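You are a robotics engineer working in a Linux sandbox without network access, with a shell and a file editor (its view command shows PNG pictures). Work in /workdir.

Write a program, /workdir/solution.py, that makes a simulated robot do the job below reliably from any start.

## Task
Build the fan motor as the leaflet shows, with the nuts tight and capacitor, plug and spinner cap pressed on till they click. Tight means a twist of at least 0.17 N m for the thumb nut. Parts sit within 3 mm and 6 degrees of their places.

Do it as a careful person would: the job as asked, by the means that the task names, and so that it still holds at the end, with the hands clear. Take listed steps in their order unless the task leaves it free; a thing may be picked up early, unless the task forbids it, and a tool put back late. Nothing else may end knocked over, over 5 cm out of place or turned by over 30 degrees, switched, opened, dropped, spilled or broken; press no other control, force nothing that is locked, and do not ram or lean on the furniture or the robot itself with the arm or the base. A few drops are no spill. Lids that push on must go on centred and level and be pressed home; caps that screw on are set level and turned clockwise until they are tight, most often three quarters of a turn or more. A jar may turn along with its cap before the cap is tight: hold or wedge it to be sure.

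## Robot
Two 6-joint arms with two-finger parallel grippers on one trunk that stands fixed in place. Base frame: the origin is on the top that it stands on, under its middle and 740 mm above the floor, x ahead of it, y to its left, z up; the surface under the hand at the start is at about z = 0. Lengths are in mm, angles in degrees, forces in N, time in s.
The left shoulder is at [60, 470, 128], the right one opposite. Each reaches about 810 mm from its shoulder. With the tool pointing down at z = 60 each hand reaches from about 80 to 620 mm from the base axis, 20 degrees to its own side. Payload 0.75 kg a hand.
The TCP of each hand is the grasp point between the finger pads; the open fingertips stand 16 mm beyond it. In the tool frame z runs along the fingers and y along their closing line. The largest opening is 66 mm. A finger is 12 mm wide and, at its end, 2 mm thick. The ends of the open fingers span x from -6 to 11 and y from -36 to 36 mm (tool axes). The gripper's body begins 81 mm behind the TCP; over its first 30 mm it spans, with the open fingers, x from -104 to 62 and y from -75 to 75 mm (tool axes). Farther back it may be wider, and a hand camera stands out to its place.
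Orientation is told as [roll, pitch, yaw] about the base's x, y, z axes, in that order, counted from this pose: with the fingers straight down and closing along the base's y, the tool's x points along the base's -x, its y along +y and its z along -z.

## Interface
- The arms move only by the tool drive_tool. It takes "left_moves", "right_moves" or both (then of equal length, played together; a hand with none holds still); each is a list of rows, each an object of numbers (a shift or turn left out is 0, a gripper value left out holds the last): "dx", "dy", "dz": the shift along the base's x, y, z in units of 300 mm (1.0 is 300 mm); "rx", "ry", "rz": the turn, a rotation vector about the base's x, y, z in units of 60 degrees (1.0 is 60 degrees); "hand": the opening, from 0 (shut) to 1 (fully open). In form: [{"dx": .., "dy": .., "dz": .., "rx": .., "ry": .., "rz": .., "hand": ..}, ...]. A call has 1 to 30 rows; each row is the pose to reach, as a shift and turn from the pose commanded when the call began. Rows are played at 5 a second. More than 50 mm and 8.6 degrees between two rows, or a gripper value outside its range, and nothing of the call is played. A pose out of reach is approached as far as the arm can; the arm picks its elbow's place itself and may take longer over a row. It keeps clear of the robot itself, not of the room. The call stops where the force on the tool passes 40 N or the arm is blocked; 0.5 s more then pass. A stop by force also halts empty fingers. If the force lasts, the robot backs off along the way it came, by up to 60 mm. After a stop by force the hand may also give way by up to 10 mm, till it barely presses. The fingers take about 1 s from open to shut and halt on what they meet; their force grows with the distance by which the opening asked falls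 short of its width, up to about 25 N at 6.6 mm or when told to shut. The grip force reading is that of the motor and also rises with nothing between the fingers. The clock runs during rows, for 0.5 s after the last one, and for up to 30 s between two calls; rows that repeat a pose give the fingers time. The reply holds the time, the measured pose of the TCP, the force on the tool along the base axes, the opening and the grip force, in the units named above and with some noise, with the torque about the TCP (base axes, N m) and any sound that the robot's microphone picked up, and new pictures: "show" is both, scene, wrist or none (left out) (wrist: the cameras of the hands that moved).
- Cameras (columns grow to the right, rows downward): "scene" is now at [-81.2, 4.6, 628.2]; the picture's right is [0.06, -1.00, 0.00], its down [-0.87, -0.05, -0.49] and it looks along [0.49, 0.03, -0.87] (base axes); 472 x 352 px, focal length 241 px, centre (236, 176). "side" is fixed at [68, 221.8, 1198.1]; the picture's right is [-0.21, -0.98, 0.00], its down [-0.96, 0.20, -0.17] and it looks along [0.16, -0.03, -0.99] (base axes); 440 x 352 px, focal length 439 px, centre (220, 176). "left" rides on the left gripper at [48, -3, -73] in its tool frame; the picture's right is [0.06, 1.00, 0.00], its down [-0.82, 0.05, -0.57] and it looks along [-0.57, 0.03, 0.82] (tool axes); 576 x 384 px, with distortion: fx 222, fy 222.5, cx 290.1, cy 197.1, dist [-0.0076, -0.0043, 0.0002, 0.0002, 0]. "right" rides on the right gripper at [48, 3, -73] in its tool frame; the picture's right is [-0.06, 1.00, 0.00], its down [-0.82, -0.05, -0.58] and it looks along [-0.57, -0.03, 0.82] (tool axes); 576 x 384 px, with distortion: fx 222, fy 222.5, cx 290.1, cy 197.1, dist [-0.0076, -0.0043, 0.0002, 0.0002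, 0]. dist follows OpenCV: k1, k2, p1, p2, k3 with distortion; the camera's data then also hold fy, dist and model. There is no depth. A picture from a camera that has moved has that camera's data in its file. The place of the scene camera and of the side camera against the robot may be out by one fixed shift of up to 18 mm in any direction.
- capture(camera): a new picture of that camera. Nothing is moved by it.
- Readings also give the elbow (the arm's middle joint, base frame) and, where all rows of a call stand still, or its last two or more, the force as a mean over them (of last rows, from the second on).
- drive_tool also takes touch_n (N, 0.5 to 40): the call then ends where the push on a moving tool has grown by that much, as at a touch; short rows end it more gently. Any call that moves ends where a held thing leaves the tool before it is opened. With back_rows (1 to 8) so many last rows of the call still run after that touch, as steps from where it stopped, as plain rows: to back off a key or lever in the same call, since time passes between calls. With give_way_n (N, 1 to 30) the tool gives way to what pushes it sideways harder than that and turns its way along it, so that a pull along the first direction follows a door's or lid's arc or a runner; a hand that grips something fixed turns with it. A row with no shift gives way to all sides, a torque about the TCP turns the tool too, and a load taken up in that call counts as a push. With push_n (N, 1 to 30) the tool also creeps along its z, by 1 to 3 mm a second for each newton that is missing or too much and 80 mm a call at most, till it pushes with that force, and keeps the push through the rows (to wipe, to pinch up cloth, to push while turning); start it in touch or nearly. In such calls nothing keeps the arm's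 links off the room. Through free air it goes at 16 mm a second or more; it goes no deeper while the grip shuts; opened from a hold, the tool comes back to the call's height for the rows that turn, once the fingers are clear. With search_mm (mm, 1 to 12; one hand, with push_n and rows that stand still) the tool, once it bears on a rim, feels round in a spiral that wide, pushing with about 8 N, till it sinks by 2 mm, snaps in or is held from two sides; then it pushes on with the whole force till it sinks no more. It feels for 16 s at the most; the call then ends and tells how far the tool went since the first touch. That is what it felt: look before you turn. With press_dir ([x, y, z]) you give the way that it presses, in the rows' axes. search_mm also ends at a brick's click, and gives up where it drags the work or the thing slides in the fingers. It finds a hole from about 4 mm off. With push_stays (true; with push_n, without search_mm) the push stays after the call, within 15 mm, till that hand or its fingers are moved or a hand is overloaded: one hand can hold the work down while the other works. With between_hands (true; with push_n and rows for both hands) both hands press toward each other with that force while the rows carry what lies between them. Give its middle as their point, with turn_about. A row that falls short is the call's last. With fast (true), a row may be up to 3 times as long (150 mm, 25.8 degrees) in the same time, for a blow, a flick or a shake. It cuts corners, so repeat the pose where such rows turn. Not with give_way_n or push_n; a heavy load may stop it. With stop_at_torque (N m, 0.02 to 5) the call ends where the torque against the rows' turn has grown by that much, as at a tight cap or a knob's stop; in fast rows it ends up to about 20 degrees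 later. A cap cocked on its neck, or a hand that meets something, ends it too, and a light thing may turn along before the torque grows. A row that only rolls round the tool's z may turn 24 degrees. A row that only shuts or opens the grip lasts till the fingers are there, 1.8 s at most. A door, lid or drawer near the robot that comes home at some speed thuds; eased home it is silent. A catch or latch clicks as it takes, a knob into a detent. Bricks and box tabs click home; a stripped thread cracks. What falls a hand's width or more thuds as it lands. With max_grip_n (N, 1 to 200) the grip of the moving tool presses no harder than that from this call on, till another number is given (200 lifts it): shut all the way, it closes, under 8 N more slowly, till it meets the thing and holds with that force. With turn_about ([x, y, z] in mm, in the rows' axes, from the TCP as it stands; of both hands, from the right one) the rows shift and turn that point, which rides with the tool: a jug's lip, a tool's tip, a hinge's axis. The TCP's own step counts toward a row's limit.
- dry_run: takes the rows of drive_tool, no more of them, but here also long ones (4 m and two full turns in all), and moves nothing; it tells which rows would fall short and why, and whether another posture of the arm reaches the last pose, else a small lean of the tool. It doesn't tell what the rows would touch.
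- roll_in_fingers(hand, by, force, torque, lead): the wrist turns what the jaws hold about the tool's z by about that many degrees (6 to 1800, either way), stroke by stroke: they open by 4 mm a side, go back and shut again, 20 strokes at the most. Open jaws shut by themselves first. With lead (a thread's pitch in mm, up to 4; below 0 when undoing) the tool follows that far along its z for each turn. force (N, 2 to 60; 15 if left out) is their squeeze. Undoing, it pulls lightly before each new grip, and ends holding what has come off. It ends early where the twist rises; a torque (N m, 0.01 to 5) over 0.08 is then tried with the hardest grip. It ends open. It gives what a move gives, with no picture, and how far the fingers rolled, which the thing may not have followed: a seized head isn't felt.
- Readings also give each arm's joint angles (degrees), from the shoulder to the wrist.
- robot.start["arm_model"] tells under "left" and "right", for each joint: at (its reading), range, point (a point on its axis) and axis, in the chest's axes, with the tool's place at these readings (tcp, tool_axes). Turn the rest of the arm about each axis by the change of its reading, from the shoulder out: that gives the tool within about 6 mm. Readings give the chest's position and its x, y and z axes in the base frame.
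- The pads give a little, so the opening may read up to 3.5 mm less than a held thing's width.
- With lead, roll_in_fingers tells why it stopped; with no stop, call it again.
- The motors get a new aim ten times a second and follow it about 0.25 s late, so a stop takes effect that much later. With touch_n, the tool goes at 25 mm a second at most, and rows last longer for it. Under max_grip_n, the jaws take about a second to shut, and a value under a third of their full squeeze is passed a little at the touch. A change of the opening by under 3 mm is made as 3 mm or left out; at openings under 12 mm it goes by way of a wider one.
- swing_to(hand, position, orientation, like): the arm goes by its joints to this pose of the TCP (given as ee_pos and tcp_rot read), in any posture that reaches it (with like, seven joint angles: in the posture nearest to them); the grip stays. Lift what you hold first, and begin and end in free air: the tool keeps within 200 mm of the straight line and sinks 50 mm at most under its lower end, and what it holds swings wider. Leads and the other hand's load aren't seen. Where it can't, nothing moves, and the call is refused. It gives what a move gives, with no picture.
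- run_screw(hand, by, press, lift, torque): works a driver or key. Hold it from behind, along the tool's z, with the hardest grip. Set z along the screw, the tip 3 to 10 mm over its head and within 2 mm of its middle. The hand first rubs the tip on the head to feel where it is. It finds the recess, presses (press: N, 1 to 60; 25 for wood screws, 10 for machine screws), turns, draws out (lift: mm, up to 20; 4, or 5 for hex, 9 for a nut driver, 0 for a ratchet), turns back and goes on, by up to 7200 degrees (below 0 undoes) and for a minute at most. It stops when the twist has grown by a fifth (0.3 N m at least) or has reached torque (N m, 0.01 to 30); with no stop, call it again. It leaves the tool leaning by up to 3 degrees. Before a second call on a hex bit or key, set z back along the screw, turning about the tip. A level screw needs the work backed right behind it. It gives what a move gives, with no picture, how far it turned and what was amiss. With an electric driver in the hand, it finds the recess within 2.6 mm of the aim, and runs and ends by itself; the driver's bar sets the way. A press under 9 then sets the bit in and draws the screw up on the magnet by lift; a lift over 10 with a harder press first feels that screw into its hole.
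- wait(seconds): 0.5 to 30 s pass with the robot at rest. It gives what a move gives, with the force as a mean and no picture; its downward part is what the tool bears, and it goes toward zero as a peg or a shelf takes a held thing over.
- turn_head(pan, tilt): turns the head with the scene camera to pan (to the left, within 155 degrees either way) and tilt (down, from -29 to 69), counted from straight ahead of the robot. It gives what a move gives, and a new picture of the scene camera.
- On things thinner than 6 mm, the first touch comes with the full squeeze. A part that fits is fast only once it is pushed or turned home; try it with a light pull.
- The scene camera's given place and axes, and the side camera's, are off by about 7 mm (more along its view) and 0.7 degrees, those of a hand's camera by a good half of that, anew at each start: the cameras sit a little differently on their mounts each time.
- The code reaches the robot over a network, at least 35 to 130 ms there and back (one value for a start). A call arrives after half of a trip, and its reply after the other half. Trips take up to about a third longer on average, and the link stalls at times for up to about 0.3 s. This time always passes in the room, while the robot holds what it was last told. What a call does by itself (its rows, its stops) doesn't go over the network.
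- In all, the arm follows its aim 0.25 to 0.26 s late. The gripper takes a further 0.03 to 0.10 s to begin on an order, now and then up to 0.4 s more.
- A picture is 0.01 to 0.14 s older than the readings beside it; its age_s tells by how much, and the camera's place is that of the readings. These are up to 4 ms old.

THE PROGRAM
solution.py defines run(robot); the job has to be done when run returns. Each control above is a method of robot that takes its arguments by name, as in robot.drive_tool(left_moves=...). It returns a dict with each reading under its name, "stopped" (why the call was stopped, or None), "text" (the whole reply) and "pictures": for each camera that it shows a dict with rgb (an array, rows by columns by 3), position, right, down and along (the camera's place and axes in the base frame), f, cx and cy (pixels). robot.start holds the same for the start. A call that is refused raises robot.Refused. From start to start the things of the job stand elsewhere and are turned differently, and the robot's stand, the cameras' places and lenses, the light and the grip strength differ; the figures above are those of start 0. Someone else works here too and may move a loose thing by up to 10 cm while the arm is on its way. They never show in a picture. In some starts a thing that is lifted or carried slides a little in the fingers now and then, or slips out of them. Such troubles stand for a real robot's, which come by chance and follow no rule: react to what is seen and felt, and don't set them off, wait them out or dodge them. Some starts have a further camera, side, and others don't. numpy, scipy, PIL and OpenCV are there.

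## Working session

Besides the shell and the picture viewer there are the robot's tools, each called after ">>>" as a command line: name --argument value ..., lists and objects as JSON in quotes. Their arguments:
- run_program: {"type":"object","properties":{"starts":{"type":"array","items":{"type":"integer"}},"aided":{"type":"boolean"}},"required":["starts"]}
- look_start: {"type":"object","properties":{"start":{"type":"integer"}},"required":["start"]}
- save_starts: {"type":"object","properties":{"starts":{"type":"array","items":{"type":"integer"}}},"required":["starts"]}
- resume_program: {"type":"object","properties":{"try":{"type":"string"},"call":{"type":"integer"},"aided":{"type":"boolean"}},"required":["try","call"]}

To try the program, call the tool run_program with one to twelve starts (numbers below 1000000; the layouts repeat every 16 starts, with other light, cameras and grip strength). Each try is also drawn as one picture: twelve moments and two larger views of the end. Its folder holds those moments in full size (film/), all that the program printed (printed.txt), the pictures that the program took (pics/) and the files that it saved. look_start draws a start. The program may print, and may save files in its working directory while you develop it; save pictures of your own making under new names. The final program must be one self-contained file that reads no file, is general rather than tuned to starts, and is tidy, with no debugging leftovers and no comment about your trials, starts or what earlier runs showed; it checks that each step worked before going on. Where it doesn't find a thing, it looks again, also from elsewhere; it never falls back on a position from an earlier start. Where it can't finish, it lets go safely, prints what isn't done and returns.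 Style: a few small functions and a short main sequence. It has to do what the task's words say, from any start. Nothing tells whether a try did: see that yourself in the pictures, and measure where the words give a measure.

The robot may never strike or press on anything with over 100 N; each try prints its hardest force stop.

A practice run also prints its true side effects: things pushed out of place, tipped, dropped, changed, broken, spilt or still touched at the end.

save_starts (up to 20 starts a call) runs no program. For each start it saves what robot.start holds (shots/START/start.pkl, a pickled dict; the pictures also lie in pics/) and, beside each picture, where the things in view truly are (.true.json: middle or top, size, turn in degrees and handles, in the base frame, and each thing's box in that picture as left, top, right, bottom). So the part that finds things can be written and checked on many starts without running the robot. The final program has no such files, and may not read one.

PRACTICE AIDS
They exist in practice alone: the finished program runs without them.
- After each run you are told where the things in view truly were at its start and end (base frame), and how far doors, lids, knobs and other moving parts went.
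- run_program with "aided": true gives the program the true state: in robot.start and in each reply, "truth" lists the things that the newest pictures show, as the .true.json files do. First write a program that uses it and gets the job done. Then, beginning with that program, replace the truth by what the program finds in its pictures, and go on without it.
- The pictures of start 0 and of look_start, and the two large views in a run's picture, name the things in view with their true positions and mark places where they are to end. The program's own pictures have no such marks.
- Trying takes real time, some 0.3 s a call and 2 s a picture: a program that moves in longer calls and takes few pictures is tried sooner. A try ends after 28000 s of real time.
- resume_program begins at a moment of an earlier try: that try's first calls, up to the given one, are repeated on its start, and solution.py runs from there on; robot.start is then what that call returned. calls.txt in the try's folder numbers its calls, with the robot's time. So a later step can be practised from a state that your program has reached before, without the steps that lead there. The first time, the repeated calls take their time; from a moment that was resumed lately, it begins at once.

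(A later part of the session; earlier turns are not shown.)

```bash
cd /workdir; cat src/h_plan.py src/i_bench.py
```

```text
# ---------------------------------------------------------------- grips, and room for the hand

TIP = 16
PADS = np.array([3.25, 0, 12.0])
APPROACH = 36
SPARE_OPENING = 10
YAWS = np.array([turn(Z, yaw) for yaw in range(0, 360, 30)])
MAST = Solid(tube(0, 34, 0, 700, 'black'), 50), np.eye(4)

Grips = collections.namedtuple('Grips', 'holds widths leans halfway costs')


def pinch(height, width, depths, heading=0, radius=0, cost=0.0, leans=(0, 143)):
    """Grips on a point of a thing, closing along its y turned by a heading. The fingertips go by each of the depths
    beyond the point, and the hand leans from the thing's axis by so many degrees at least and at most."""
    point = turn(Z, heading) @ shift(0, radius, height)
    return [(point @ turn(Y, lean) @ half @ FINGERS_DOWN @ shift(-PADS[0], 0, depth - TIP), width, abs(lean),
             35 < abs(lean) < 55, cost + 0.4 * n) for lean in np.arange(-180, 180, 7.5) if leans[0] <= abs(lean) <= leans[1]
            for half in QUARTERS[::2] for n, depth in enumerate(depths)]


def endwise(length, depth):
    """Grips on both ends of a thing that lies on its side."""
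    return [(turn(Z, angle) @ shift(z=length / 2) @ turn(X, 90) @ half @ FINGERS_DOWN @ shift(-PADS[0], 0, depth - TIP), length, 90, False, 2.0)
            for angle in range(0, 360, 15) for half in QUARTERS[::2]]


def grips(*pinches):
    return Grips(*map(np.array, zip(*itertools.chain(*pinches))))


POLE_GRIPS = grips(*[pinch(height, 13.2, (depth,), 90, leans=leans) for height, depth, leans in
                     ((44.5, 3, (0, 25)), (46, 3, (30, 60)), (46, -4, (65, 90)), (5, -4, (90, 115)), (5, 2, (120, 143)))],
                   pinch(44.5, 27.6, (3, -1), cost=0.5), endwise(51, 3))
GRIPS = {
    BEARING: grips(pinch(6.5, 30, (1.6,), leans=(0, 30)), pinch(5, 30, (2.5, 1), leans=(35, 90)), endwise(9, 3)),
    YOKE: grips(pinch(17, 27.2, (8,), -45, 53.6, leans=(0, 30))),
    RED_POLE: POLE_GRIPS,
    YELLOW_POLE: POLE_GRIPS,
    ROTOR: grips(pinch(128, 8, (8,), leans=(0, 30)), pinch(34, 41.6, (6,), cost=1, leans=(45, 90))),
    SPACER: grips(pinch(7, 18, (3, 1)), endwise(14, 4)),
    SHIELD: grips(pinch(32, 39.8, (6,), leans=(0, 15))),
    NUT: grips(pinch(9.5, 23, (3.5, 1)), endwise(14.6, 4)),
    PLUG: grips(pinch(20, 24, (4, 1, -1.5), 90), pinch(20, 11.6, (4,), cost=0.3), endwise(28, 4)),
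    CAPACITOR: grips(pinch(21, 38, (5, 2, 0), 90), pinch(21, 15.6, (5,), cost=0.3), endwise(30, 4)),
    COLLAR: grips(pinch(5.5, 22, (2.8, 1)), endwise(10, 4)),
    IMPELLER: grips(pinch(22, 42, (4.5,), -105, leans=(0, 15))),
    CAP: grips(pinch(8, 26, (4, 1)), endwise(23, 5)),
}


def hand_shape():
    """Points on the hand, each with the way it goes as the hand opens, in groups. Each group comes with the margins
    in mm, to the side and below, from those that it must keep to those that it had better keep."""
    def spaced(corners, step=8):
        lines = [np.linspace(a, b, int(np.linalg.norm(a - b, axis=-1).max() / step) + 2) for a, b in zip(corners, corners[1:])]
        return np.concatenate([line[:-1] for line in lines] + [corners[-1:]])

    def shell(*spans):
        points = np.array(list(itertools.product(*(np.linspace(a, b, (b - a) // 13 + 2) for a, b in spans))))
        return points[np.isin(points[:, 0], spans[0]) | np.isin(points[:, 1], spans[1]) | (points[:, 2] == spans[2][1])]

    loops = [loop for corners in finger_corners(0.01) for loop in spaced(corners.reshape(-1, 4, 3))]
    fingers = np.concatenate([spaced(np.r_[loop, loop[:1]], 8 if loop[0, 2] < -10 else 4)[:-1] for loop in loops])
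    ways, low = np.sign(fingers) * Y / 2, fingers[:, 2] > -10
    body = np.concatenate([shell((-38, 30), (-75, 75), (-110, -81)), shell((-105, -38), (-27, 27), (-145, -88)),
                           shell((30, 62), (-14, 14), (-110, -66)), *[ring(50, z, 10) for z in (-160, -200, -240)]])
    return [(((-1.5, -2.5), (0, -1.2), (1.5, 0.7), (3, 0.7), (6, 0.7)), fingers[low], ways[low]),
            (((0, -1), (1.5, 1), (3, 1.5), (6, 2), (12, 3)), fingers[~low], ways[~low]),
            (((3, -1), (6, 2), (9, 4.5), (12, 8), (24, 13)), body, 0 * body)]


HAND = hand_shape()


def costs(arm, tools, openings, relief):
    """How awkward each of these tool poses is; infinite where it is out of reach or the hand has no room."""
    shape = tools.shape[:-2]
    tools, openings = tools.reshape(-1, 4, 4), np.broadcast_to(openings, shape).ravel()
    total = np.where((tools[:, 2, 2] < -0.5) & (np.abs(tools[:, 2, 1]) < 0.5), 1 + tools[:, 2, 2] + 2 * np.abs(tools[:, 2, 1]), np.inf)
    fine = np.flatnonzero(np.isfinite(total))
    if len(fine):
        joints, spare = arm.solve(tools[fine])
        spare = np.minimum(spare, arm.solve(tools[fine] @ shift(z=-APPROACH))[1])
        total[fine] += np.where(spare < 2, np.inf, (14 - spare).clip(0) / 10)
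        total[fine] += np.abs(joints - arm.joints).max(axis=1) / 400 + np.abs(joints[:, 3]) / 200
    for shunned in arm.shunned:
        total += 3 * (np.linalg.norm((tools - shunned)[:, :3] * [80, 80, 80, 1], axis=(1, 2)) < 45)
    for margins, points, ways in HAND:
        fine = np.flatnonzero(np.isfinite(total))
        for chunk in np.array_split(fine, len(fine) // 400 + 1):
            spots = apply(np.float32(tools[chunk]), np.float32(points + ways * openings[chunk, None, None]))
            cells = relief.cells(spots)
            for (aside, below), cost in zip(margins, (np.inf, 15, 4, 0.6, 0.25)):
                total[chunk[np.any(relief.grown(aside)[cells] + below > spots[..., 2], axis=-1)]] += cost
    return total.reshape(shape)


def roomy(arm, tool, openings, relief):
    """The widest of these openings that isn't awkward at a tool pose."""
    openings = np.minimum(openings, 66)
    return openings[np.argmin(costs(arm, np.array([tool] * len(openings)), openings, relief) - openings / 60)]


def via(arm, end, height, pull):
    """The highest tool pose within reach, up to a height, over a spot so many mm nearer the shoulder than a pose."""
    inward = pull * unit((arm.shoulder - end[:3, 3]) * [1, 1, 0])
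    rungs = np.array([shift(*inward + up * Z) @ end for up in np.linspace(max(height - end[2, 3], 0), 0, 12)] + [end])
    joints, spare = arm.solve(rungs)
    fine = (spare > 0) & (np.abs(joints[:, 5] - joints[-1, 5]) < 90)
    return rungs[fine.argmax()] if fine.any() else end


def route(arm, goal, relief, floor):
    """Joint angles along a short way to a tool pose that keeps the hand and its load clear of things, and that
    crosses the table no lower than the floor."""
    points = np.concatenate([points + ways * arm.gap for _, points, ways in HAND]
                            + ([apply(arm.load.at, arm.load.kind.hull)] if arm.load else []))
    ends, best = (arm.tool, goal), (np.inf, None)
    for detour, height, pull in sorted((height + 2 * pull, height, pull) for height in range(0, 360, 30) for pull in (0, 30, 90)):
        if detour / 100 > best[0] or 0 < height <= min(end[2, 3] for end in ends):
            continue
        first, second = (via(arm, end, height, pull) for end in ends)
        up, joints = arm.line(first, arm.joints), arm.solve(second)[0]
        count = int(max(np.abs(joints - up[-1]).max() / 5, np.linalg.norm(first - second) / 15)) + 2
        path = up + list(np.linspace(up[-1], joints, count)) + arm.line(goal, joints)
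        spots = apply(np.array([arm.chain(angles)[0] for angles in path]), points)
        cost = detour / 100 + sum(weight * np.any(relief.under(spots, margin) + margin > spots[..., 2], axis=1).sum()
                                  for margin, weight in ((0, 30), (6, 3), (13.5, 0.5)))
        if np.linalg.norm((ends[0] - goal)[:2, 3]) > 40:
            cost += max(floor - spots[len(up):len(up) + count, :, 2].min(), 0) / 25
        best = min(best, (cost, path), key=lambda pair: pair[0])
    return best[1]


def resting(kind):
    """The poses in which a kind of thing can be set down with its middle over the origin; the upright ones first."""
    alike = kind.alike[::ROUND // 2] if kind.round else kind.alike
    turned = [rest @ same for rest in kind.rests for same in alike]
    poses = [shift(*-apply(at, kind.middle)[:2], -apply(at, kind.hull)[:, 2].min()) @ at for at in turned]
    return np.array(poses), np.arange(len(poses)) < len(alike)


def free_spots(arms, relief, radius, near):
    """Poses on flat tops with room for a thing of this radius that these arms reach, and what each costs."""
    flat = (relief.heights < 12.5) & (cv2.dilate(relief.heights, None) == cv2.erode(relief.heights, None))
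    grid = np.mgrid[110:440:6, -150:440:6, :1].reshape(3, -1).T * 1.0
    room = cv2.distanceTransform(np.uint8(flat), cv2.DIST_L2, 5)[relief.cells(grid)] * relief.CELL - radius
    cost = np.where(room > 3, (45 - room).clip(0) / 20, np.inf) + np.linalg.norm(grid - near, axis=1) / 300
    cost += sum(relief.under(grid, margin) > 95 for margin in (60, 110))
    for arm in arms:
        reach = np.linalg.norm((grid - arm.shoulder)[:, :2], axis=1)
        cost += ((reach - 520).clip(0) / 50) ** 2 + (260 - reach).clip(0) / 30
    chosen = []
    while len(chosen) < 10 and np.isfinite(cost.min()):
        spot = grid[cost.argmin()]
        chosen.append((shift(*spot[:2], relief.under(spot)), cost.min()))
        cost[np.linalg.norm(grid - spot, axis=1) < 35] = np.inf
    if not chosen:
        raise Unfinished('there is no free spot to put a part down')
    return map(np.array, zip(*chosen))


# ---------------------------------------------------------------- the bench and what lies on it

def hand_pose(x, y, z, yaw=0, tilt=0):
    return shift(x, y, z) @ turn(Z, yaw) @ turn(Y, -tilt) @ FINGERS_DOWN


PARKED = {'left': hand_pose(250, 420, 260, -20), 'right': hand_pose(250, -400, 260, 20)}
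OVERVIEW = {
    'left': ((310, 170, 220, 0, 5), (310, 30, 210, 0, 10), (160, 20, 210, 0, 0), (240, 90, 210, -90, 10),
             (290, 230, 210, -90, 20), (330, 190, 210, -180, 0), (280, 90, 210, 80, 0), (150, 170, 220, 0, -10),
             (260, 340, 220, 0, -5), (330, 500, 220, 0, 0)),
    'right': ((320, -260, 220, 0, 5), (150, -220, 220, 0, -10), (300, -200, 210, -80, 0), (300, -60, 210, 0, 10),
              (230, 20, 210, 45, 25), (270, 30, 210, 85, 25), (320, -50, 210, 130, 15)),
}
SURE, LIKELY = 0.6, 0.48
TABLE = (30, -480), (640, 720)
LOOKS = np.array([turn(Y, tilt) @ FINGERS_DOWN @ shift(-8, 0, -away) for away in (85, 130, 190) for tilt in (0, 20, -20)])

# The paints that give some kinds away, and the inner and outer radius of the ring that these paints fill.
LARGE_KINDS = (((IMPELLER,), ('blue',), 0, 86), ((YOKE,), ('iron', 'black', 'grey'), 39, 54),
               ((SHIELD,), ('grey', 'steel', 'white'), 45, 54), ((ROTOR,), ('steel', 'grey', 'iron'), 0, 21))
SMALL_KINDS = (((RED_POLE, YELLOW_POLE), ('red', 'copper'), 0, 12), ((YELLOW_POLE, NUT, SPACER), ('brass', 'yellow'), 0, 9),
               ((BEARING, PLUG, CAP, CAPACITOR, COLLAR), ('white', 'grey', 'steel', 'black', 'iron'), 0, 15))


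class Bench:
    """The two arms, and what is known of the table: fixed things, built-in parts, loose parts and other clutter."""

    def __init__(self, robot, needed):
        self.left, self.right = self.arms = Arm(robot, 'left'), Arm(robot, 'right')
        self.needed, self.working = collections.Counter(needed), self.left
        self.fixed, self.leaflets, self.built, self.loose, self.clutter, self.bumps = {}, [], [], [], 160, 0

    def things(self, but=None):
        return [*self.fixed.items(), *[(part.kind, part.at) for part in self.leaflets + self.built + self.loose if part is not but]]

    def near(self, spot, but=None):
        """The known things close enough to a spot to hide it or show behind it."""
        return [(kind, at) for kind, at in self.things(but) if np.linalg.norm((at[:3, 3] - spot)[:2]) < kind.radius + 70]

    def relief(self, but=None):
        return Relief([MAST] + self.things(but), self.clutter)

    def ground(self):
        return Relief([*self.fixed.items(), *[(part.kind, part.at) for part in self.built]])

    def missing(self):
        return self.needed - collections.Counter(part.kind for part in self.loose + self.built + [arm.load for arm in self.arms] if part)

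    def go(self, arm, goal, **options):
        """Takes a hand to a pose over whatever is in the way, or may have been put there; the other hand makes room."""
        if arm is not self.working:
            self.go(self.working, PARKED[self.working.side])
            self.working = arm
        tallest = max(kind.corners[:, 2].max() for kind in [RED_POLE, *self.missing(), *[part.kind for part in self.loose]])
        if arm.drive(route(arm, goal, self.relief(), tallest + 25 + 50 * self.bumps), **options):
            self.bumps += 1
            arm.move(shift(z=30) @ arm.tool)
            raise Mishap('the hand met something on its way')

    def look(self, arm, goal, **options):
        self.go(arm, goal, show='wrist', **options)
        return seen_by(arm)

    def look_at(self, spot, views):
        """A close view of a spot, from another side than the views that there are."""
        relief, choices = self.relief(), []
        tools = shift(*spot[:2], 12) @ YAWS[:, None] @ LOOKS
        rays = apply(tools.reshape(-1, 4, 4), self.left.mount[:3, 3]) - (spot + 12 * Z)
        sight = spot + 12 * Z + rays[:, None] * np.linspace(0.15, 0.8, 14)[:, None]
        cost = np.linalg.norm(rays, axis=1) / 60 + 2 * np.any(relief.under(sight) > sight[..., 2].clip(70), axis=1)
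        cost += 3 * (relief.under(tools[..., :3, 3], 75) > tools[..., 2, 3] - 2 * TIP).ravel()
        for view in close_views(views, spot):
            cost += 3 * (1 - np.linalg.norm(unit(rays) - unit(view.at[:3, 3] - spot), axis=1) / 0.45).clip(0)
        for arm in self.arms:
            total = cost + costs(arm, tools @ shift(z=10), 66, relief).ravel() + 1.5 * (arm is not self.working)
            choices.append((total.min(), arm, tools.reshape(-1, 4, 4)[total.argmin()]))
        total, arm, tool = min(choices, key=lambda choice: choice[0])
        return [self.look(arm, tool, opening=66)] if np.isfinite(total) else []

    def look_closer(self, spots, views):
        """More views, till each spot shows in two close ones."""
        views, waiting = list(views), [spot for spot in spots for _ in range(2)]
        while waiting:
            arm = self.working
            spot = waiting.pop(np.argmin([np.linalg.norm(spot - arm.tool[:3, 3]) + 900 * (arm.sign * spot[1] < -40) for spot in waiting]))
            if len(close_views(views, spot)) < 2:
                views += self.look_at(spot, views)
        return views

    def overview(self):
        """Views of the whole table, from a little elsewhere each time."""
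        views, aside = [], shift(*RANDOM.uniform(-20, 20, 2) * bool(self.fixed), 30 * bool(self.built))
        for arm in sorted(self.arms, key=lambda arm: arm.sign):
            views += [self.look(arm, aside @ hand_pose(*place), opening=66) for place in OVERVIEW[arm.side]]
            arm.white = np.median([view.table for view in views if view.arm is arm], axis=0)
        for view in views:
            view.table = view.table_colour(view.arm.white)
        return views

    def survey(self):
        """Looks the whole table over for the parts that are missing or in doubt."""
        views = self.overview()
        if not self.fixed:
            self.fixed = Calibration(self.arms, views).places
            self.leaflets = [Part(LEAFLET, at) for at in Hints(views, self.things(), (340, -800), TABLE[1], 4).leaflets()]
        self.loose = [part for part in self.loose if part.quality > SURE]
        hints = Hints(views, self.things(), *TABLE)
        self.take_stock(hints, views, LARGE_KINDS)
        self.clutter = hints.heights()
        spots = itertools.islice(hints.spots(self.missing_paints(), 0, 12), self.missing().total() + 6)
        views = self.look_closer(spots, views)
        hints = Hints(views, self.things(), *TABLE)
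        self.take_stock(hints, views, LARGE_KINDS + SMALL_KINDS)
        self.clutter = hints.heights()

    def take_inventory(self):
        """Surveys the table till all parts are known, as one may be moved meanwhile; doubtful ones get another look."""
        for _ in range(3):
            self.survey()
            for part in [part for part in self.loose if part.quality < SURE]:
                self.loose.remove(part)
                self.search(part.middle * [1, 1, 0])
            log('INVENTORY', len(self.loose), 'missing', [kind.name for kind in self.missing()])
            if not self.missing():
                return

    def search(self, spot):
        """Looks around a spot for the parts that have gone missing."""
        views = self.look_at(spot, [])
        low, high = np.maximum(spot[:2] - 150, TABLE[0]), np.minimum(spot[:2] + 150, TABLE[1])
        for around in ([], [spot + 85 * quarter[:3, 0] for quarter in QUARTERS]):
            for place in around:
                views += self.look_at(place, views)
            hints = Hints(views, self.things(), low, high)
            views = self.look_closer(itertools.islice(hints.spots(self.missing_paints(), 0, 12), 2), views)
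            self.take_stock(Hints(views, self.things(), low, high), views, LARGE_KINDS + SMALL_KINDS)
            if not self.missing():
                return

    def missing_paints(self):
        return {paint for kinds, paints, _, _ in LARGE_KINDS + SMALL_KINDS if set(kinds) & set(self.missing()) for paint in paints}

    def take_stock(self, hints, views, groups):
        """Adds the missing parts of these groups that the views show."""
        ground, leaflets = self.ground(), Relief([(part.kind, part.at) for part in self.leaflets])
        for part in self.loose:
            hints.forget(part.kind, part.at)
        found = []
        for kinds, *marks in groups:
            wanted = collections.Counter({kind: self.missing()[kind] for kind in kinds})
            for spot in itertools.islice(hints.spots(*marks), wanted.total() + 6):
                if not +wanted:
                    break
                parts = [part for part in recognise(kinds, views, spot, ground, self.near(spot))
                         if part.quality > LIKELY and leaflets.under(part.middle) < 30]
                log('  spot', spot[:2], *[f'{p.kind.name} q {p.quality:.2f} ev {p.evidence:.0f} {p.middle.round()} t{angle_between(p.at[:3, 2], Z):.0f};' for p in parts[:2]])
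                if parts and (parts[0].quality > SURE + 0.05 or any(map(parts[0].overlaps, found))):
                    hints.forget(parts[0].kind, parts[0].at)
                    wanted[parts[0].kind] -= parts[0].quality > SURE
                found += parts
        found = [part for part in found if all(part.evidence > 0.75 * other.evidence for other in found if part.overlaps(other))]
        for part in sorted(found, key=lambda part: -part.quality - np.log(abs(part.evidence))):
            if self.missing()[part.kind] and not any(map(part.overlaps, self.loose)):
                self.loose.append(part)
                hints.forget(part.kind, part.at)


def seen_by(arm):
    pictures = arm.reply['pictures'] or arm.robot.capture(camera=arm.side)['pictures']
    return View(arm, pictures[arm.side])


def close_views(views, spot):
    near = [view for view in views if np.linalg.norm(view.at[:3, 3] - spot) < 235 and view.shows(spot + 15 * DIRECTIONS[70::5]).all()]
    return best_views(near, spot, 15, 2) if near else []
```

```bash
cd /workdir; cat src/c_models.py; cat tools/devlog.py
```

```text
# ---------------------------------------------------------------- the things, upright and with their foot at the origin

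QUARTERS = [turn(Z, angle) for angle in (0, 90, 180, 270)]
STUD = 41.72
LOOP = np.array([shift(z=28) @ turn(Y, -angle) @ shift(6.8) for angle in range(0, 181, 30)])


def polygon(apothem, sides, count, phase=0.0):
    """A regular polygon as so many points, evenly spread in angle."""
    a = 2 * np.pi * np.arange(count) / count
    off_middle = (a - np.radians(phase) + np.pi / sides) % (2 * np.pi / sides) - np.pi / sides
    return np.c_[np.cos(a), np.sin(a)] * (apothem / np.cos(off_middle))[:, None]


def frame(x, y, rim, z0, z1, paint):
    """A rectangular wall around a hollow of these half widths."""
    return wall(rectangle(-x, x, -y, y), rectangle(-x - rim, x + rim, -y - rim, y + rim), z0, z1, paint)


def base_model():
    outer, inner = polygon(50.9, 12, 48, 15), polygon(39.9, 8, 48)
    loops = ((0 * outer, 17.6), (outer, 17.6), (outer, 40.1), (inner, 40.1), (inner, 24.1), (0 * inner, 24.1))
    stud = tube(0, 8.5, 10, 40.3, 'grey', 16) + tube(0, 2.9, 40.3, 108, 'steel', 12)
    bolt = prism(polygon(4.2, 6, 6, 30), 10, 13, 'steel')
    return (box(-75, 75, -80, 80, 0, 10, 'plate') + loft([np.c_[o, np.full(48, z)] for o, z in loops], 'grey')
            + tube(15.6, 17.8, 24.1, 28.1, 'grey') + placed(placed(stud, shift(STUD, STUD)), *QUARTERS)
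            + placed(frame(12.3, 6.3, 2.8, 24.1, 33.1, 'white'), shift(y=85)) + box(-18, 18, 50, 98, 19, 24.1, 'grey')
            + placed(frame(19.5, 8.6, 2.1, 24.1, 32.6, 'black'), shift(y=-85)) + box(-21.8, 21.8, -98, -50, 19, 24.1, 'grey')
            + placed(bolt, *[shift(x, y) for x in (-66.2, 66.2) for y in (-71.1, 71.1)]))


def board_model():
    pockets = placed(frame(15, 7.5, 3.7, 12, 19.6, 'wood'), *[shift(91, 106.3 - 55.5 * n) for n in range(4)])
    return (box(-117, 117, -135.2, 135.2, 0, 12, 'wood') + placed(tube(5.6, 15.8, 12, 21.5, 'wood'), shift(21.3, -105.6))
            + pockets + placed(frame(20, 8.7, 3.7, 12, 19.6, 'wood'), shift(90, -112.8)))


def leaflet_model():
    """A sheet that leans back by 30 degrees on its stand, with its lower edge along y."""
    return loft([np.c_[rectangle(max(z - 12, 0) * 0.577, 170, -218, 218), np.full(4, z)]
                 for z in np.arange(0, 290, 12)] + [np.tile([170, 0, 288], (4, 1))], 'white')


def yoke_model():
    eighth = [(47, 0), (47, 7.4), (40, 4.4), (40, 10.5), (40, 16.57), (36.1, 20.47), (32.19, 24.38)]
    quarter = np.array(eighth + [(28.28, 28.28)] + [(y, x) for x, y in eighth[:0:-1]])
    inner = np.concatenate([quarter @ q[:2, :2].T for q in QUARTERS])
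    lug = placed(tube(3.35, 8.2, 0, 26, 'iron', 20), shift(STUD, STUD))
    return wall(inner, polygon(52, 1000, len(inner)), 0, 26, 'iron') + placed(lug, *QUARTERS)


def pole_model(paint):
    """The dovetail points along x."""
    a = np.radians(np.linspace(-33.2, 33.2, 7))
    back, face = (np.c_[np.cos(a) * r - 32.6, np.sin(a) * r] for r in (25.9, 22.5))
    outer, inner = ([(x, 0), (x, top), (-x, top), (-x, 0)] for x, top in ((6.6, 51), (5.4, 49.8)))
    return (placed(strip(outer, inner, -13.8, 13.8, paint), turn(X, 90)) + box(-5.4, 5.4, -12, 12, 2.2, 47.8, 'copper')
            + prism(np.array([(6.6, -4.1), (13.9, -6.7), (13.9, 6.7), (6.6, 4.1)]), 11.4, 37.5, 'iron')
            + strip(back, face, 11.4, 37.5, 'iron'))


def rotor_model():
    body = [(5, 13), (19.15, 13), (19.15, 16), (20.6, 16), (20.6, 43), (19.15, 43), (19.15, 46), (5, 46)]
    shaft = [(5, 92.6), (4, 92.6), (4, 141), (3.7, 141.6), (3, 142), (0, 142)]
    return lathe([(0, 0), (5, 0), *body, *shaft], ['steel'] * 4 + ['iron'] * 3 + ['grey'] * 2 + ['steel'] * 6)


def bearing_model():
    profile = [(5.1, 0), (8, 0), (12.35, 0), (14.8, 0), (14.8, 9), (12.35, 9), (8, 9), (5.4, 9), (5.1, 0)]
    return lathe(profile, ['steel', 'black', 'steel', 'steel'] * 2, 32)


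def shield_model():
    hub = lathe([(7.8, 30.9), (15.4, 30.9), (15.4, 22.3), (19.9, 22.3), (19.9, 39), (7.8, 39), (7.8, 30.9)], 'grey', 32)
    arm = box(19.4, 51.7, -4.7, 4.7, 25.6, 30.7, 'grey') + placed(tube(3.35, 7.8, 0, 31.1, 'grey', 20), shift(59))
    return hub + tube(47.9, 52.2, 25.3, 30.6, 'grey', 48) + placed(placed(arm, turn(Z, 45)), *QUARTERS)


def nut_model():
    return lathe([(3.2, 0), (6, 0), (6, 4.5), (11.5, 4.5), (11.5, 14.6), (3.2, 14.6), (3.2, 0)], 'brass')


def capacitor_model():
    label = box(-15.4, 15.4, 7.7, 7.8, 20.5, 26.5, 'steel')
    return box(-18.8, 18.8, -7.7, 7.7, 0.15, 29.85, 'black') + placed(label, QUARTERS[0], QUARTERS[2])


def impeller_model():
    half = np.array([(19.3, 10.4, 7.6), (42.5, 30.9, 8.7), (67.5, 44, 8.1), (81.5, 40.2, 6.7), (100.2, 15.2, 2.4)])
    edge = np.r_[half * [1, -1, -1], half[::-1]] + 13 * Z
    spine = edge * [0.99, 0, 0] + 13 * Z
    blade = loft([spine - Z, edge - Z, edge + Z, spine + Z], 'blue')
    return tube(4.2, 21, 0, 26, 'blue', 32) + placed(blade, *[turn(Z, a) for a in (0, 120, 240)])


def cap_model():
    return lathe([(0, 12), (4, 12), (4, 0), (13, 0), (13, 12), (11.7, 18), (6.2, 23), (0, 23)], 'white')


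def finger_corners(gap):
    """The corners of the convex pieces that make up both fingers, in the tool's axes."""
    sections = ((16, -1.6, 8.1, 0, 1.8), (-30, -18.2, 21, 4.6, 18.4), (-55, -27, 28, 7, 27),
                (-48, -20, 24, 6, 42), (-70, -28, 31, 7, 42))
    loops = [np.c_[rectangle(*section[1:]) + (0, gap / 2), np.full(4, section[0])] for section in sections]
    return [np.concatenate(piece) * [1, side, 1] for piece in (loops[:3], loops[3:]) for side in (1, -1)]


FINGER = Solid([skin for corners in finger_corners(0)[::2] for skin in loft(corners.reshape(-1, 4, 3)[::-1], 'black')], 50)


class Kind(Solid):
    """A kind of thing. It looks the same after so many turns about its axis, and some kinds upside down as well;
    its twins are the other half turns, which it may be mistaken for. It can rest with each of the given directions
    pointing down. A mass is given, in kg, where it matters. Limp skins show, but bear nothing."""

    def __init__(self, name, skins, turns=1, flips=False, rests=(-Z,), spacing=1.5, mass=0.0, limp=()):
        super().__init__([*skins, *limp], spacing)
        firm = Solid(skins, spacing) if limp else self
        self.name, self.round, self.mass, self.corners, self.middle = name, turns == ROUND, mass, firm.corners, firm.middle
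        over = shift(*self.middle * Z) @ turn(X, 180) @ shift(*-self.middle * Z)
        self.alike = np.array([turn(Z, 360 * n / turns) @ p for p in (np.eye(4), over)[:1 + flips] for n in range(turns)])
        self.twins = [p for p in (turn(Z, 180), over, over @ turn(Z, 180)) if not any(np.allclose(p, same) for same in self.alike)]
        self.downs, self.rests = np.array(rests), [onto(down, -Z) for down in rests]
        self.hull = np.r_[self.corners[ConvexHull(self.corners).vertices], firm.points[evenly(np.ones(len(firm.points)), 40)]]


ROUND = 24
BASE = Kind('base', base_model(), spacing=3)
BOARD = Kind('board', board_model(), spacing=3)
LEAFLET = Kind('leaflet', leaflet_model(), spacing=50)
BEARING = Kind('bearing', bearing_model(), ROUND, True, (-Z, X))
YOKE = Kind('stator yoke', yoke_model(), 4, True, spacing=2, mass=0.55)
RED_POLE = Kind('red pole', pole_model('red'), rests=(-Z, Z, X, -X, Y, -Y))
YELLOW_POLE = Kind('yellow pole', pole_model('yellow'), rests=(-Z, Z, X, -X, Y, -Y))
ROTOR = Kind('rotor', rotor_model(), ROUND, rests=(-Z, X), spacing=2, mass=0.45)
SPACER = Kind('spacer', tube(5.2, 9, 0, 14, 'brass'), ROUND, True, (-Z, X))
SHIELD = Kind('end shield', shield_model(), 4, rests=(-Z, Z), spacing=2)
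NUT = Kind('thumb nut', nut_model(), ROUND, rests=(-Z, Z, X))
PLUG = Kind('plug', box(-11.85, 11.85, -5.75, 5.75, 0.15, 27.85, 'white'), 2, rests=(-Z, Z, X, Y),
            limp=loft(apply(LOOP, ring(1.2, 0, 12)), 'blue'))
CAPACITOR = Kind('capacitor', capacitor_model(), 2, rests=(-Z, Z, X, Y))
COLLAR = Kind('drive collar', tube(4.3, 10.9, 0, 10, 'black'), ROUND, True, (-Z, X))
IMPELLER = Kind('impeller', impeller_model(), 3, True, spacing=3)
CAP = Kind('spinner cap', cap_model(), ROUND, rests=(-Z, Z, X))


# ---- dev only
import pickle as _pickle, time as _time, traceback as _tb, glob as _glob, os as _os
cv2.setNumThreads(1)
class Logged:
    def __init__(s, robot):
        global _R
        _R = s; s.r = robot; s.start = robot.start; s.Refused = robot.Refused; s.f = open('log.pkl', 'wb'); s.n = 0; s.t = robot.start.get('time_s', 0); s.dump('start', {}, robot.start)
    def dump(s, name, kw, o):
        o = dict(o); o['pictures'] = {k: {a: b for a, b in v.items() if a != 'rgb'} for k, v in o.get('pictures', {}).items()}
        _pickle.dump((name, kw, o), s.f); s.f.flush()
    def __getattr__(s, name):
        def call(**kw):
            o = getattr(s.r, name)(**kw); s.n += 1; s.dump(name, kw, o); s.t = o.get('time_s', s.t); s.last = o
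            if o.get('stopped') and 'as much as was asked' not in o['stopped']: log('   STOP', o['stopped'][:170])
            return o
        return call
_LOG = open('dev.txt', 'w') if not globals().get('OFFLINE') else None
_R = None
def log(*a):
    print(*([f'[{_R.n} {_R.t:.0f}s]'] if _R else []), *a, file=_LOG, flush=True)
np.set_printoptions(precision=2, suppress=True, linewidth=220)
DEG = np.array([1, 1, 1, 57.2958, 57.2958, 57.2958])
def _kinds(): return {k.name: k for k in globals().values() if isinstance(k, Kind)}
def state_of(bench):
    parts = lambda L: [(p.kind.name, p.at, p.quality, p.evidence) for p in L]
    return dict(arms=[{k: v for k, v in vars(a).items() if k not in ('robot', 'reply', 'load')} for a in bench.arms], working=bench.working.side,
                fixed={k.name: v for k, v in bench.fixed.items()}, leaflets=parts(bench.leaflets), built=parts(bench.built), loose=parts(bench.loose), clutter=np.uint16(bench.clutter))
def checkpoint(bench, tag, **more):
    import zlib
    open(f'cp_{_R.n}_{tag}.z', 'wb').write(zlib.compress(_pickle.dumps(dict(state_of(bench), t=_R.t, **more))))
def restored(robot, needed, path):
    import zlib
    d = _pickle.loads(zlib.decompress(open(path, 'rb').read())); K = _kinds(); b = Bench.__new__(Bench); b.needed = collections.Counter(needed); b.arms = []
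    for v in d['arms']:
        a = Arm.__new__(Arm); vars(a).update(v); a.robot = robot; a.load = None; a.reply = dict(robot.start, pictures={}); b.arms.append(a)
    b.arms = tuple(b.arms); b.left, b.right = b.arms; b.working = b.left if d['working'] == 'left' else b.right
    b.bumps = 0; b.fixed = {K[k]: v for k, v in d['fixed'].items() if k in K}; b.leaflets, b.built, b.loose = ([Part(K[p[0]], *p[1:]) for p in d.get(k, [])] for k in ('leaflets', 'built', 'loose')); b.clutter = np.float32(d['clutter'])
    return b, d
_ND = [0]
def dump(view, items, tag, others=None):
    if _R is None: return
    _ND[0] += 1; s, a = items[0]; sc = 3 if s.radius < 40 else 2 if s.radius < 80 else 1.25
    im = cv2.resize(cv2.convertScaleAbs(view.image[..., ::-1], alpha=1.25), None, fx=sc, fy=sc, interpolation=cv2.INTER_CUBIC)
    idx = view.outline(s, a, view.hand[:2] if others is None else others, False)[0]; uv = (view.project(apply(a, s.points[idx])) + 0.5) * sc - 0.5
    for u, v in uv.clip(-99, 9999): cv2.circle(im, (int(u * 16), int(v * 16)), 7, (0, 255, 0), -1, cv2.LINE_AA, 4)
    c = np.median(uv, axis=0) if len(uv) else np.array([288, 192]) * sc
    im = np.ascontiguousarray(cv2.getRectSubPix(im, (400, 400), tuple(np.float64(c.round().clip(0, 2000) + .5)))[::-1, ::-1])
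    cv2.putText(im, f'{_R.n} {tag} {s.name}', (4, 16), 0, .55, (255, 255, 255), 2); cv2.imwrite(f'd_{_ND[0]:03d}_{tag}.jpg', im)
_FP = {0: [340.1, 102.3], 1: [340.1, 100.8], 2: [342.8, 91.7], 4: [330.0, 128.9], 5: [353.8, 350.1], 6: [337.8, 108.3], 7: [308.3, 173.9], 8: [312.6, 167.1], 9: [311.7, 168.6], 10: [344.0, 86.4], 11: [345.8, 78.7], 12: [345.6, 235.8], 13: [342.3, 94.2], 14: [396.1, 470.5], 15: [339.5, 245.5], 16: [342.1, 94.5], 17: [270.8, 104.9], 20: [322.2, 147.7], 21: [300.5, 291.8], 22: [329.9, 129.5], 24: [302.6, 183.9], 25: [306.1, 178.6], 26: [327.2, 137.7], 29: [340.7, 99.3], 30: [289.6, 22.1]}
def which(robot): return min(_FP, key=lambda s: np.linalg.norm(np.subtract(_FP[s], robot.start["left_ee_pos"][:2]))) % 16
def off_place(arm, place): return f"{difference(inverse(place) @ arm.tool @ arm.load.at, np.eye(4)) * DEG} push {arm.push}"
def off_truth(point):
    T = (getattr(_R, 'last', None) or {}).get('truth') or []
    T = T.get('things', []) if isinstance(T, dict) else T
    if not T: return ''
    t = min(T, key=lambda t: np.linalg.norm(np.subtract(t.get('centre', t.get('top')), point)))
    return f"TRUE {np.subtract(t.get('centre', t.get('top')), point).round(1)} tilt {t.get('tilt')}"
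SPOIL = [0]
def spoil(step):
    a = RANDOM.uniform(0, 6.28); log('   spoiled by', SPOIL[0] * np.array([np.cos(a), np.sin(a)])) if SPOIL[0] else None
    return shift(SPOIL[0] * np.cos(a), SPOIL[0] * np.sin(a))
```

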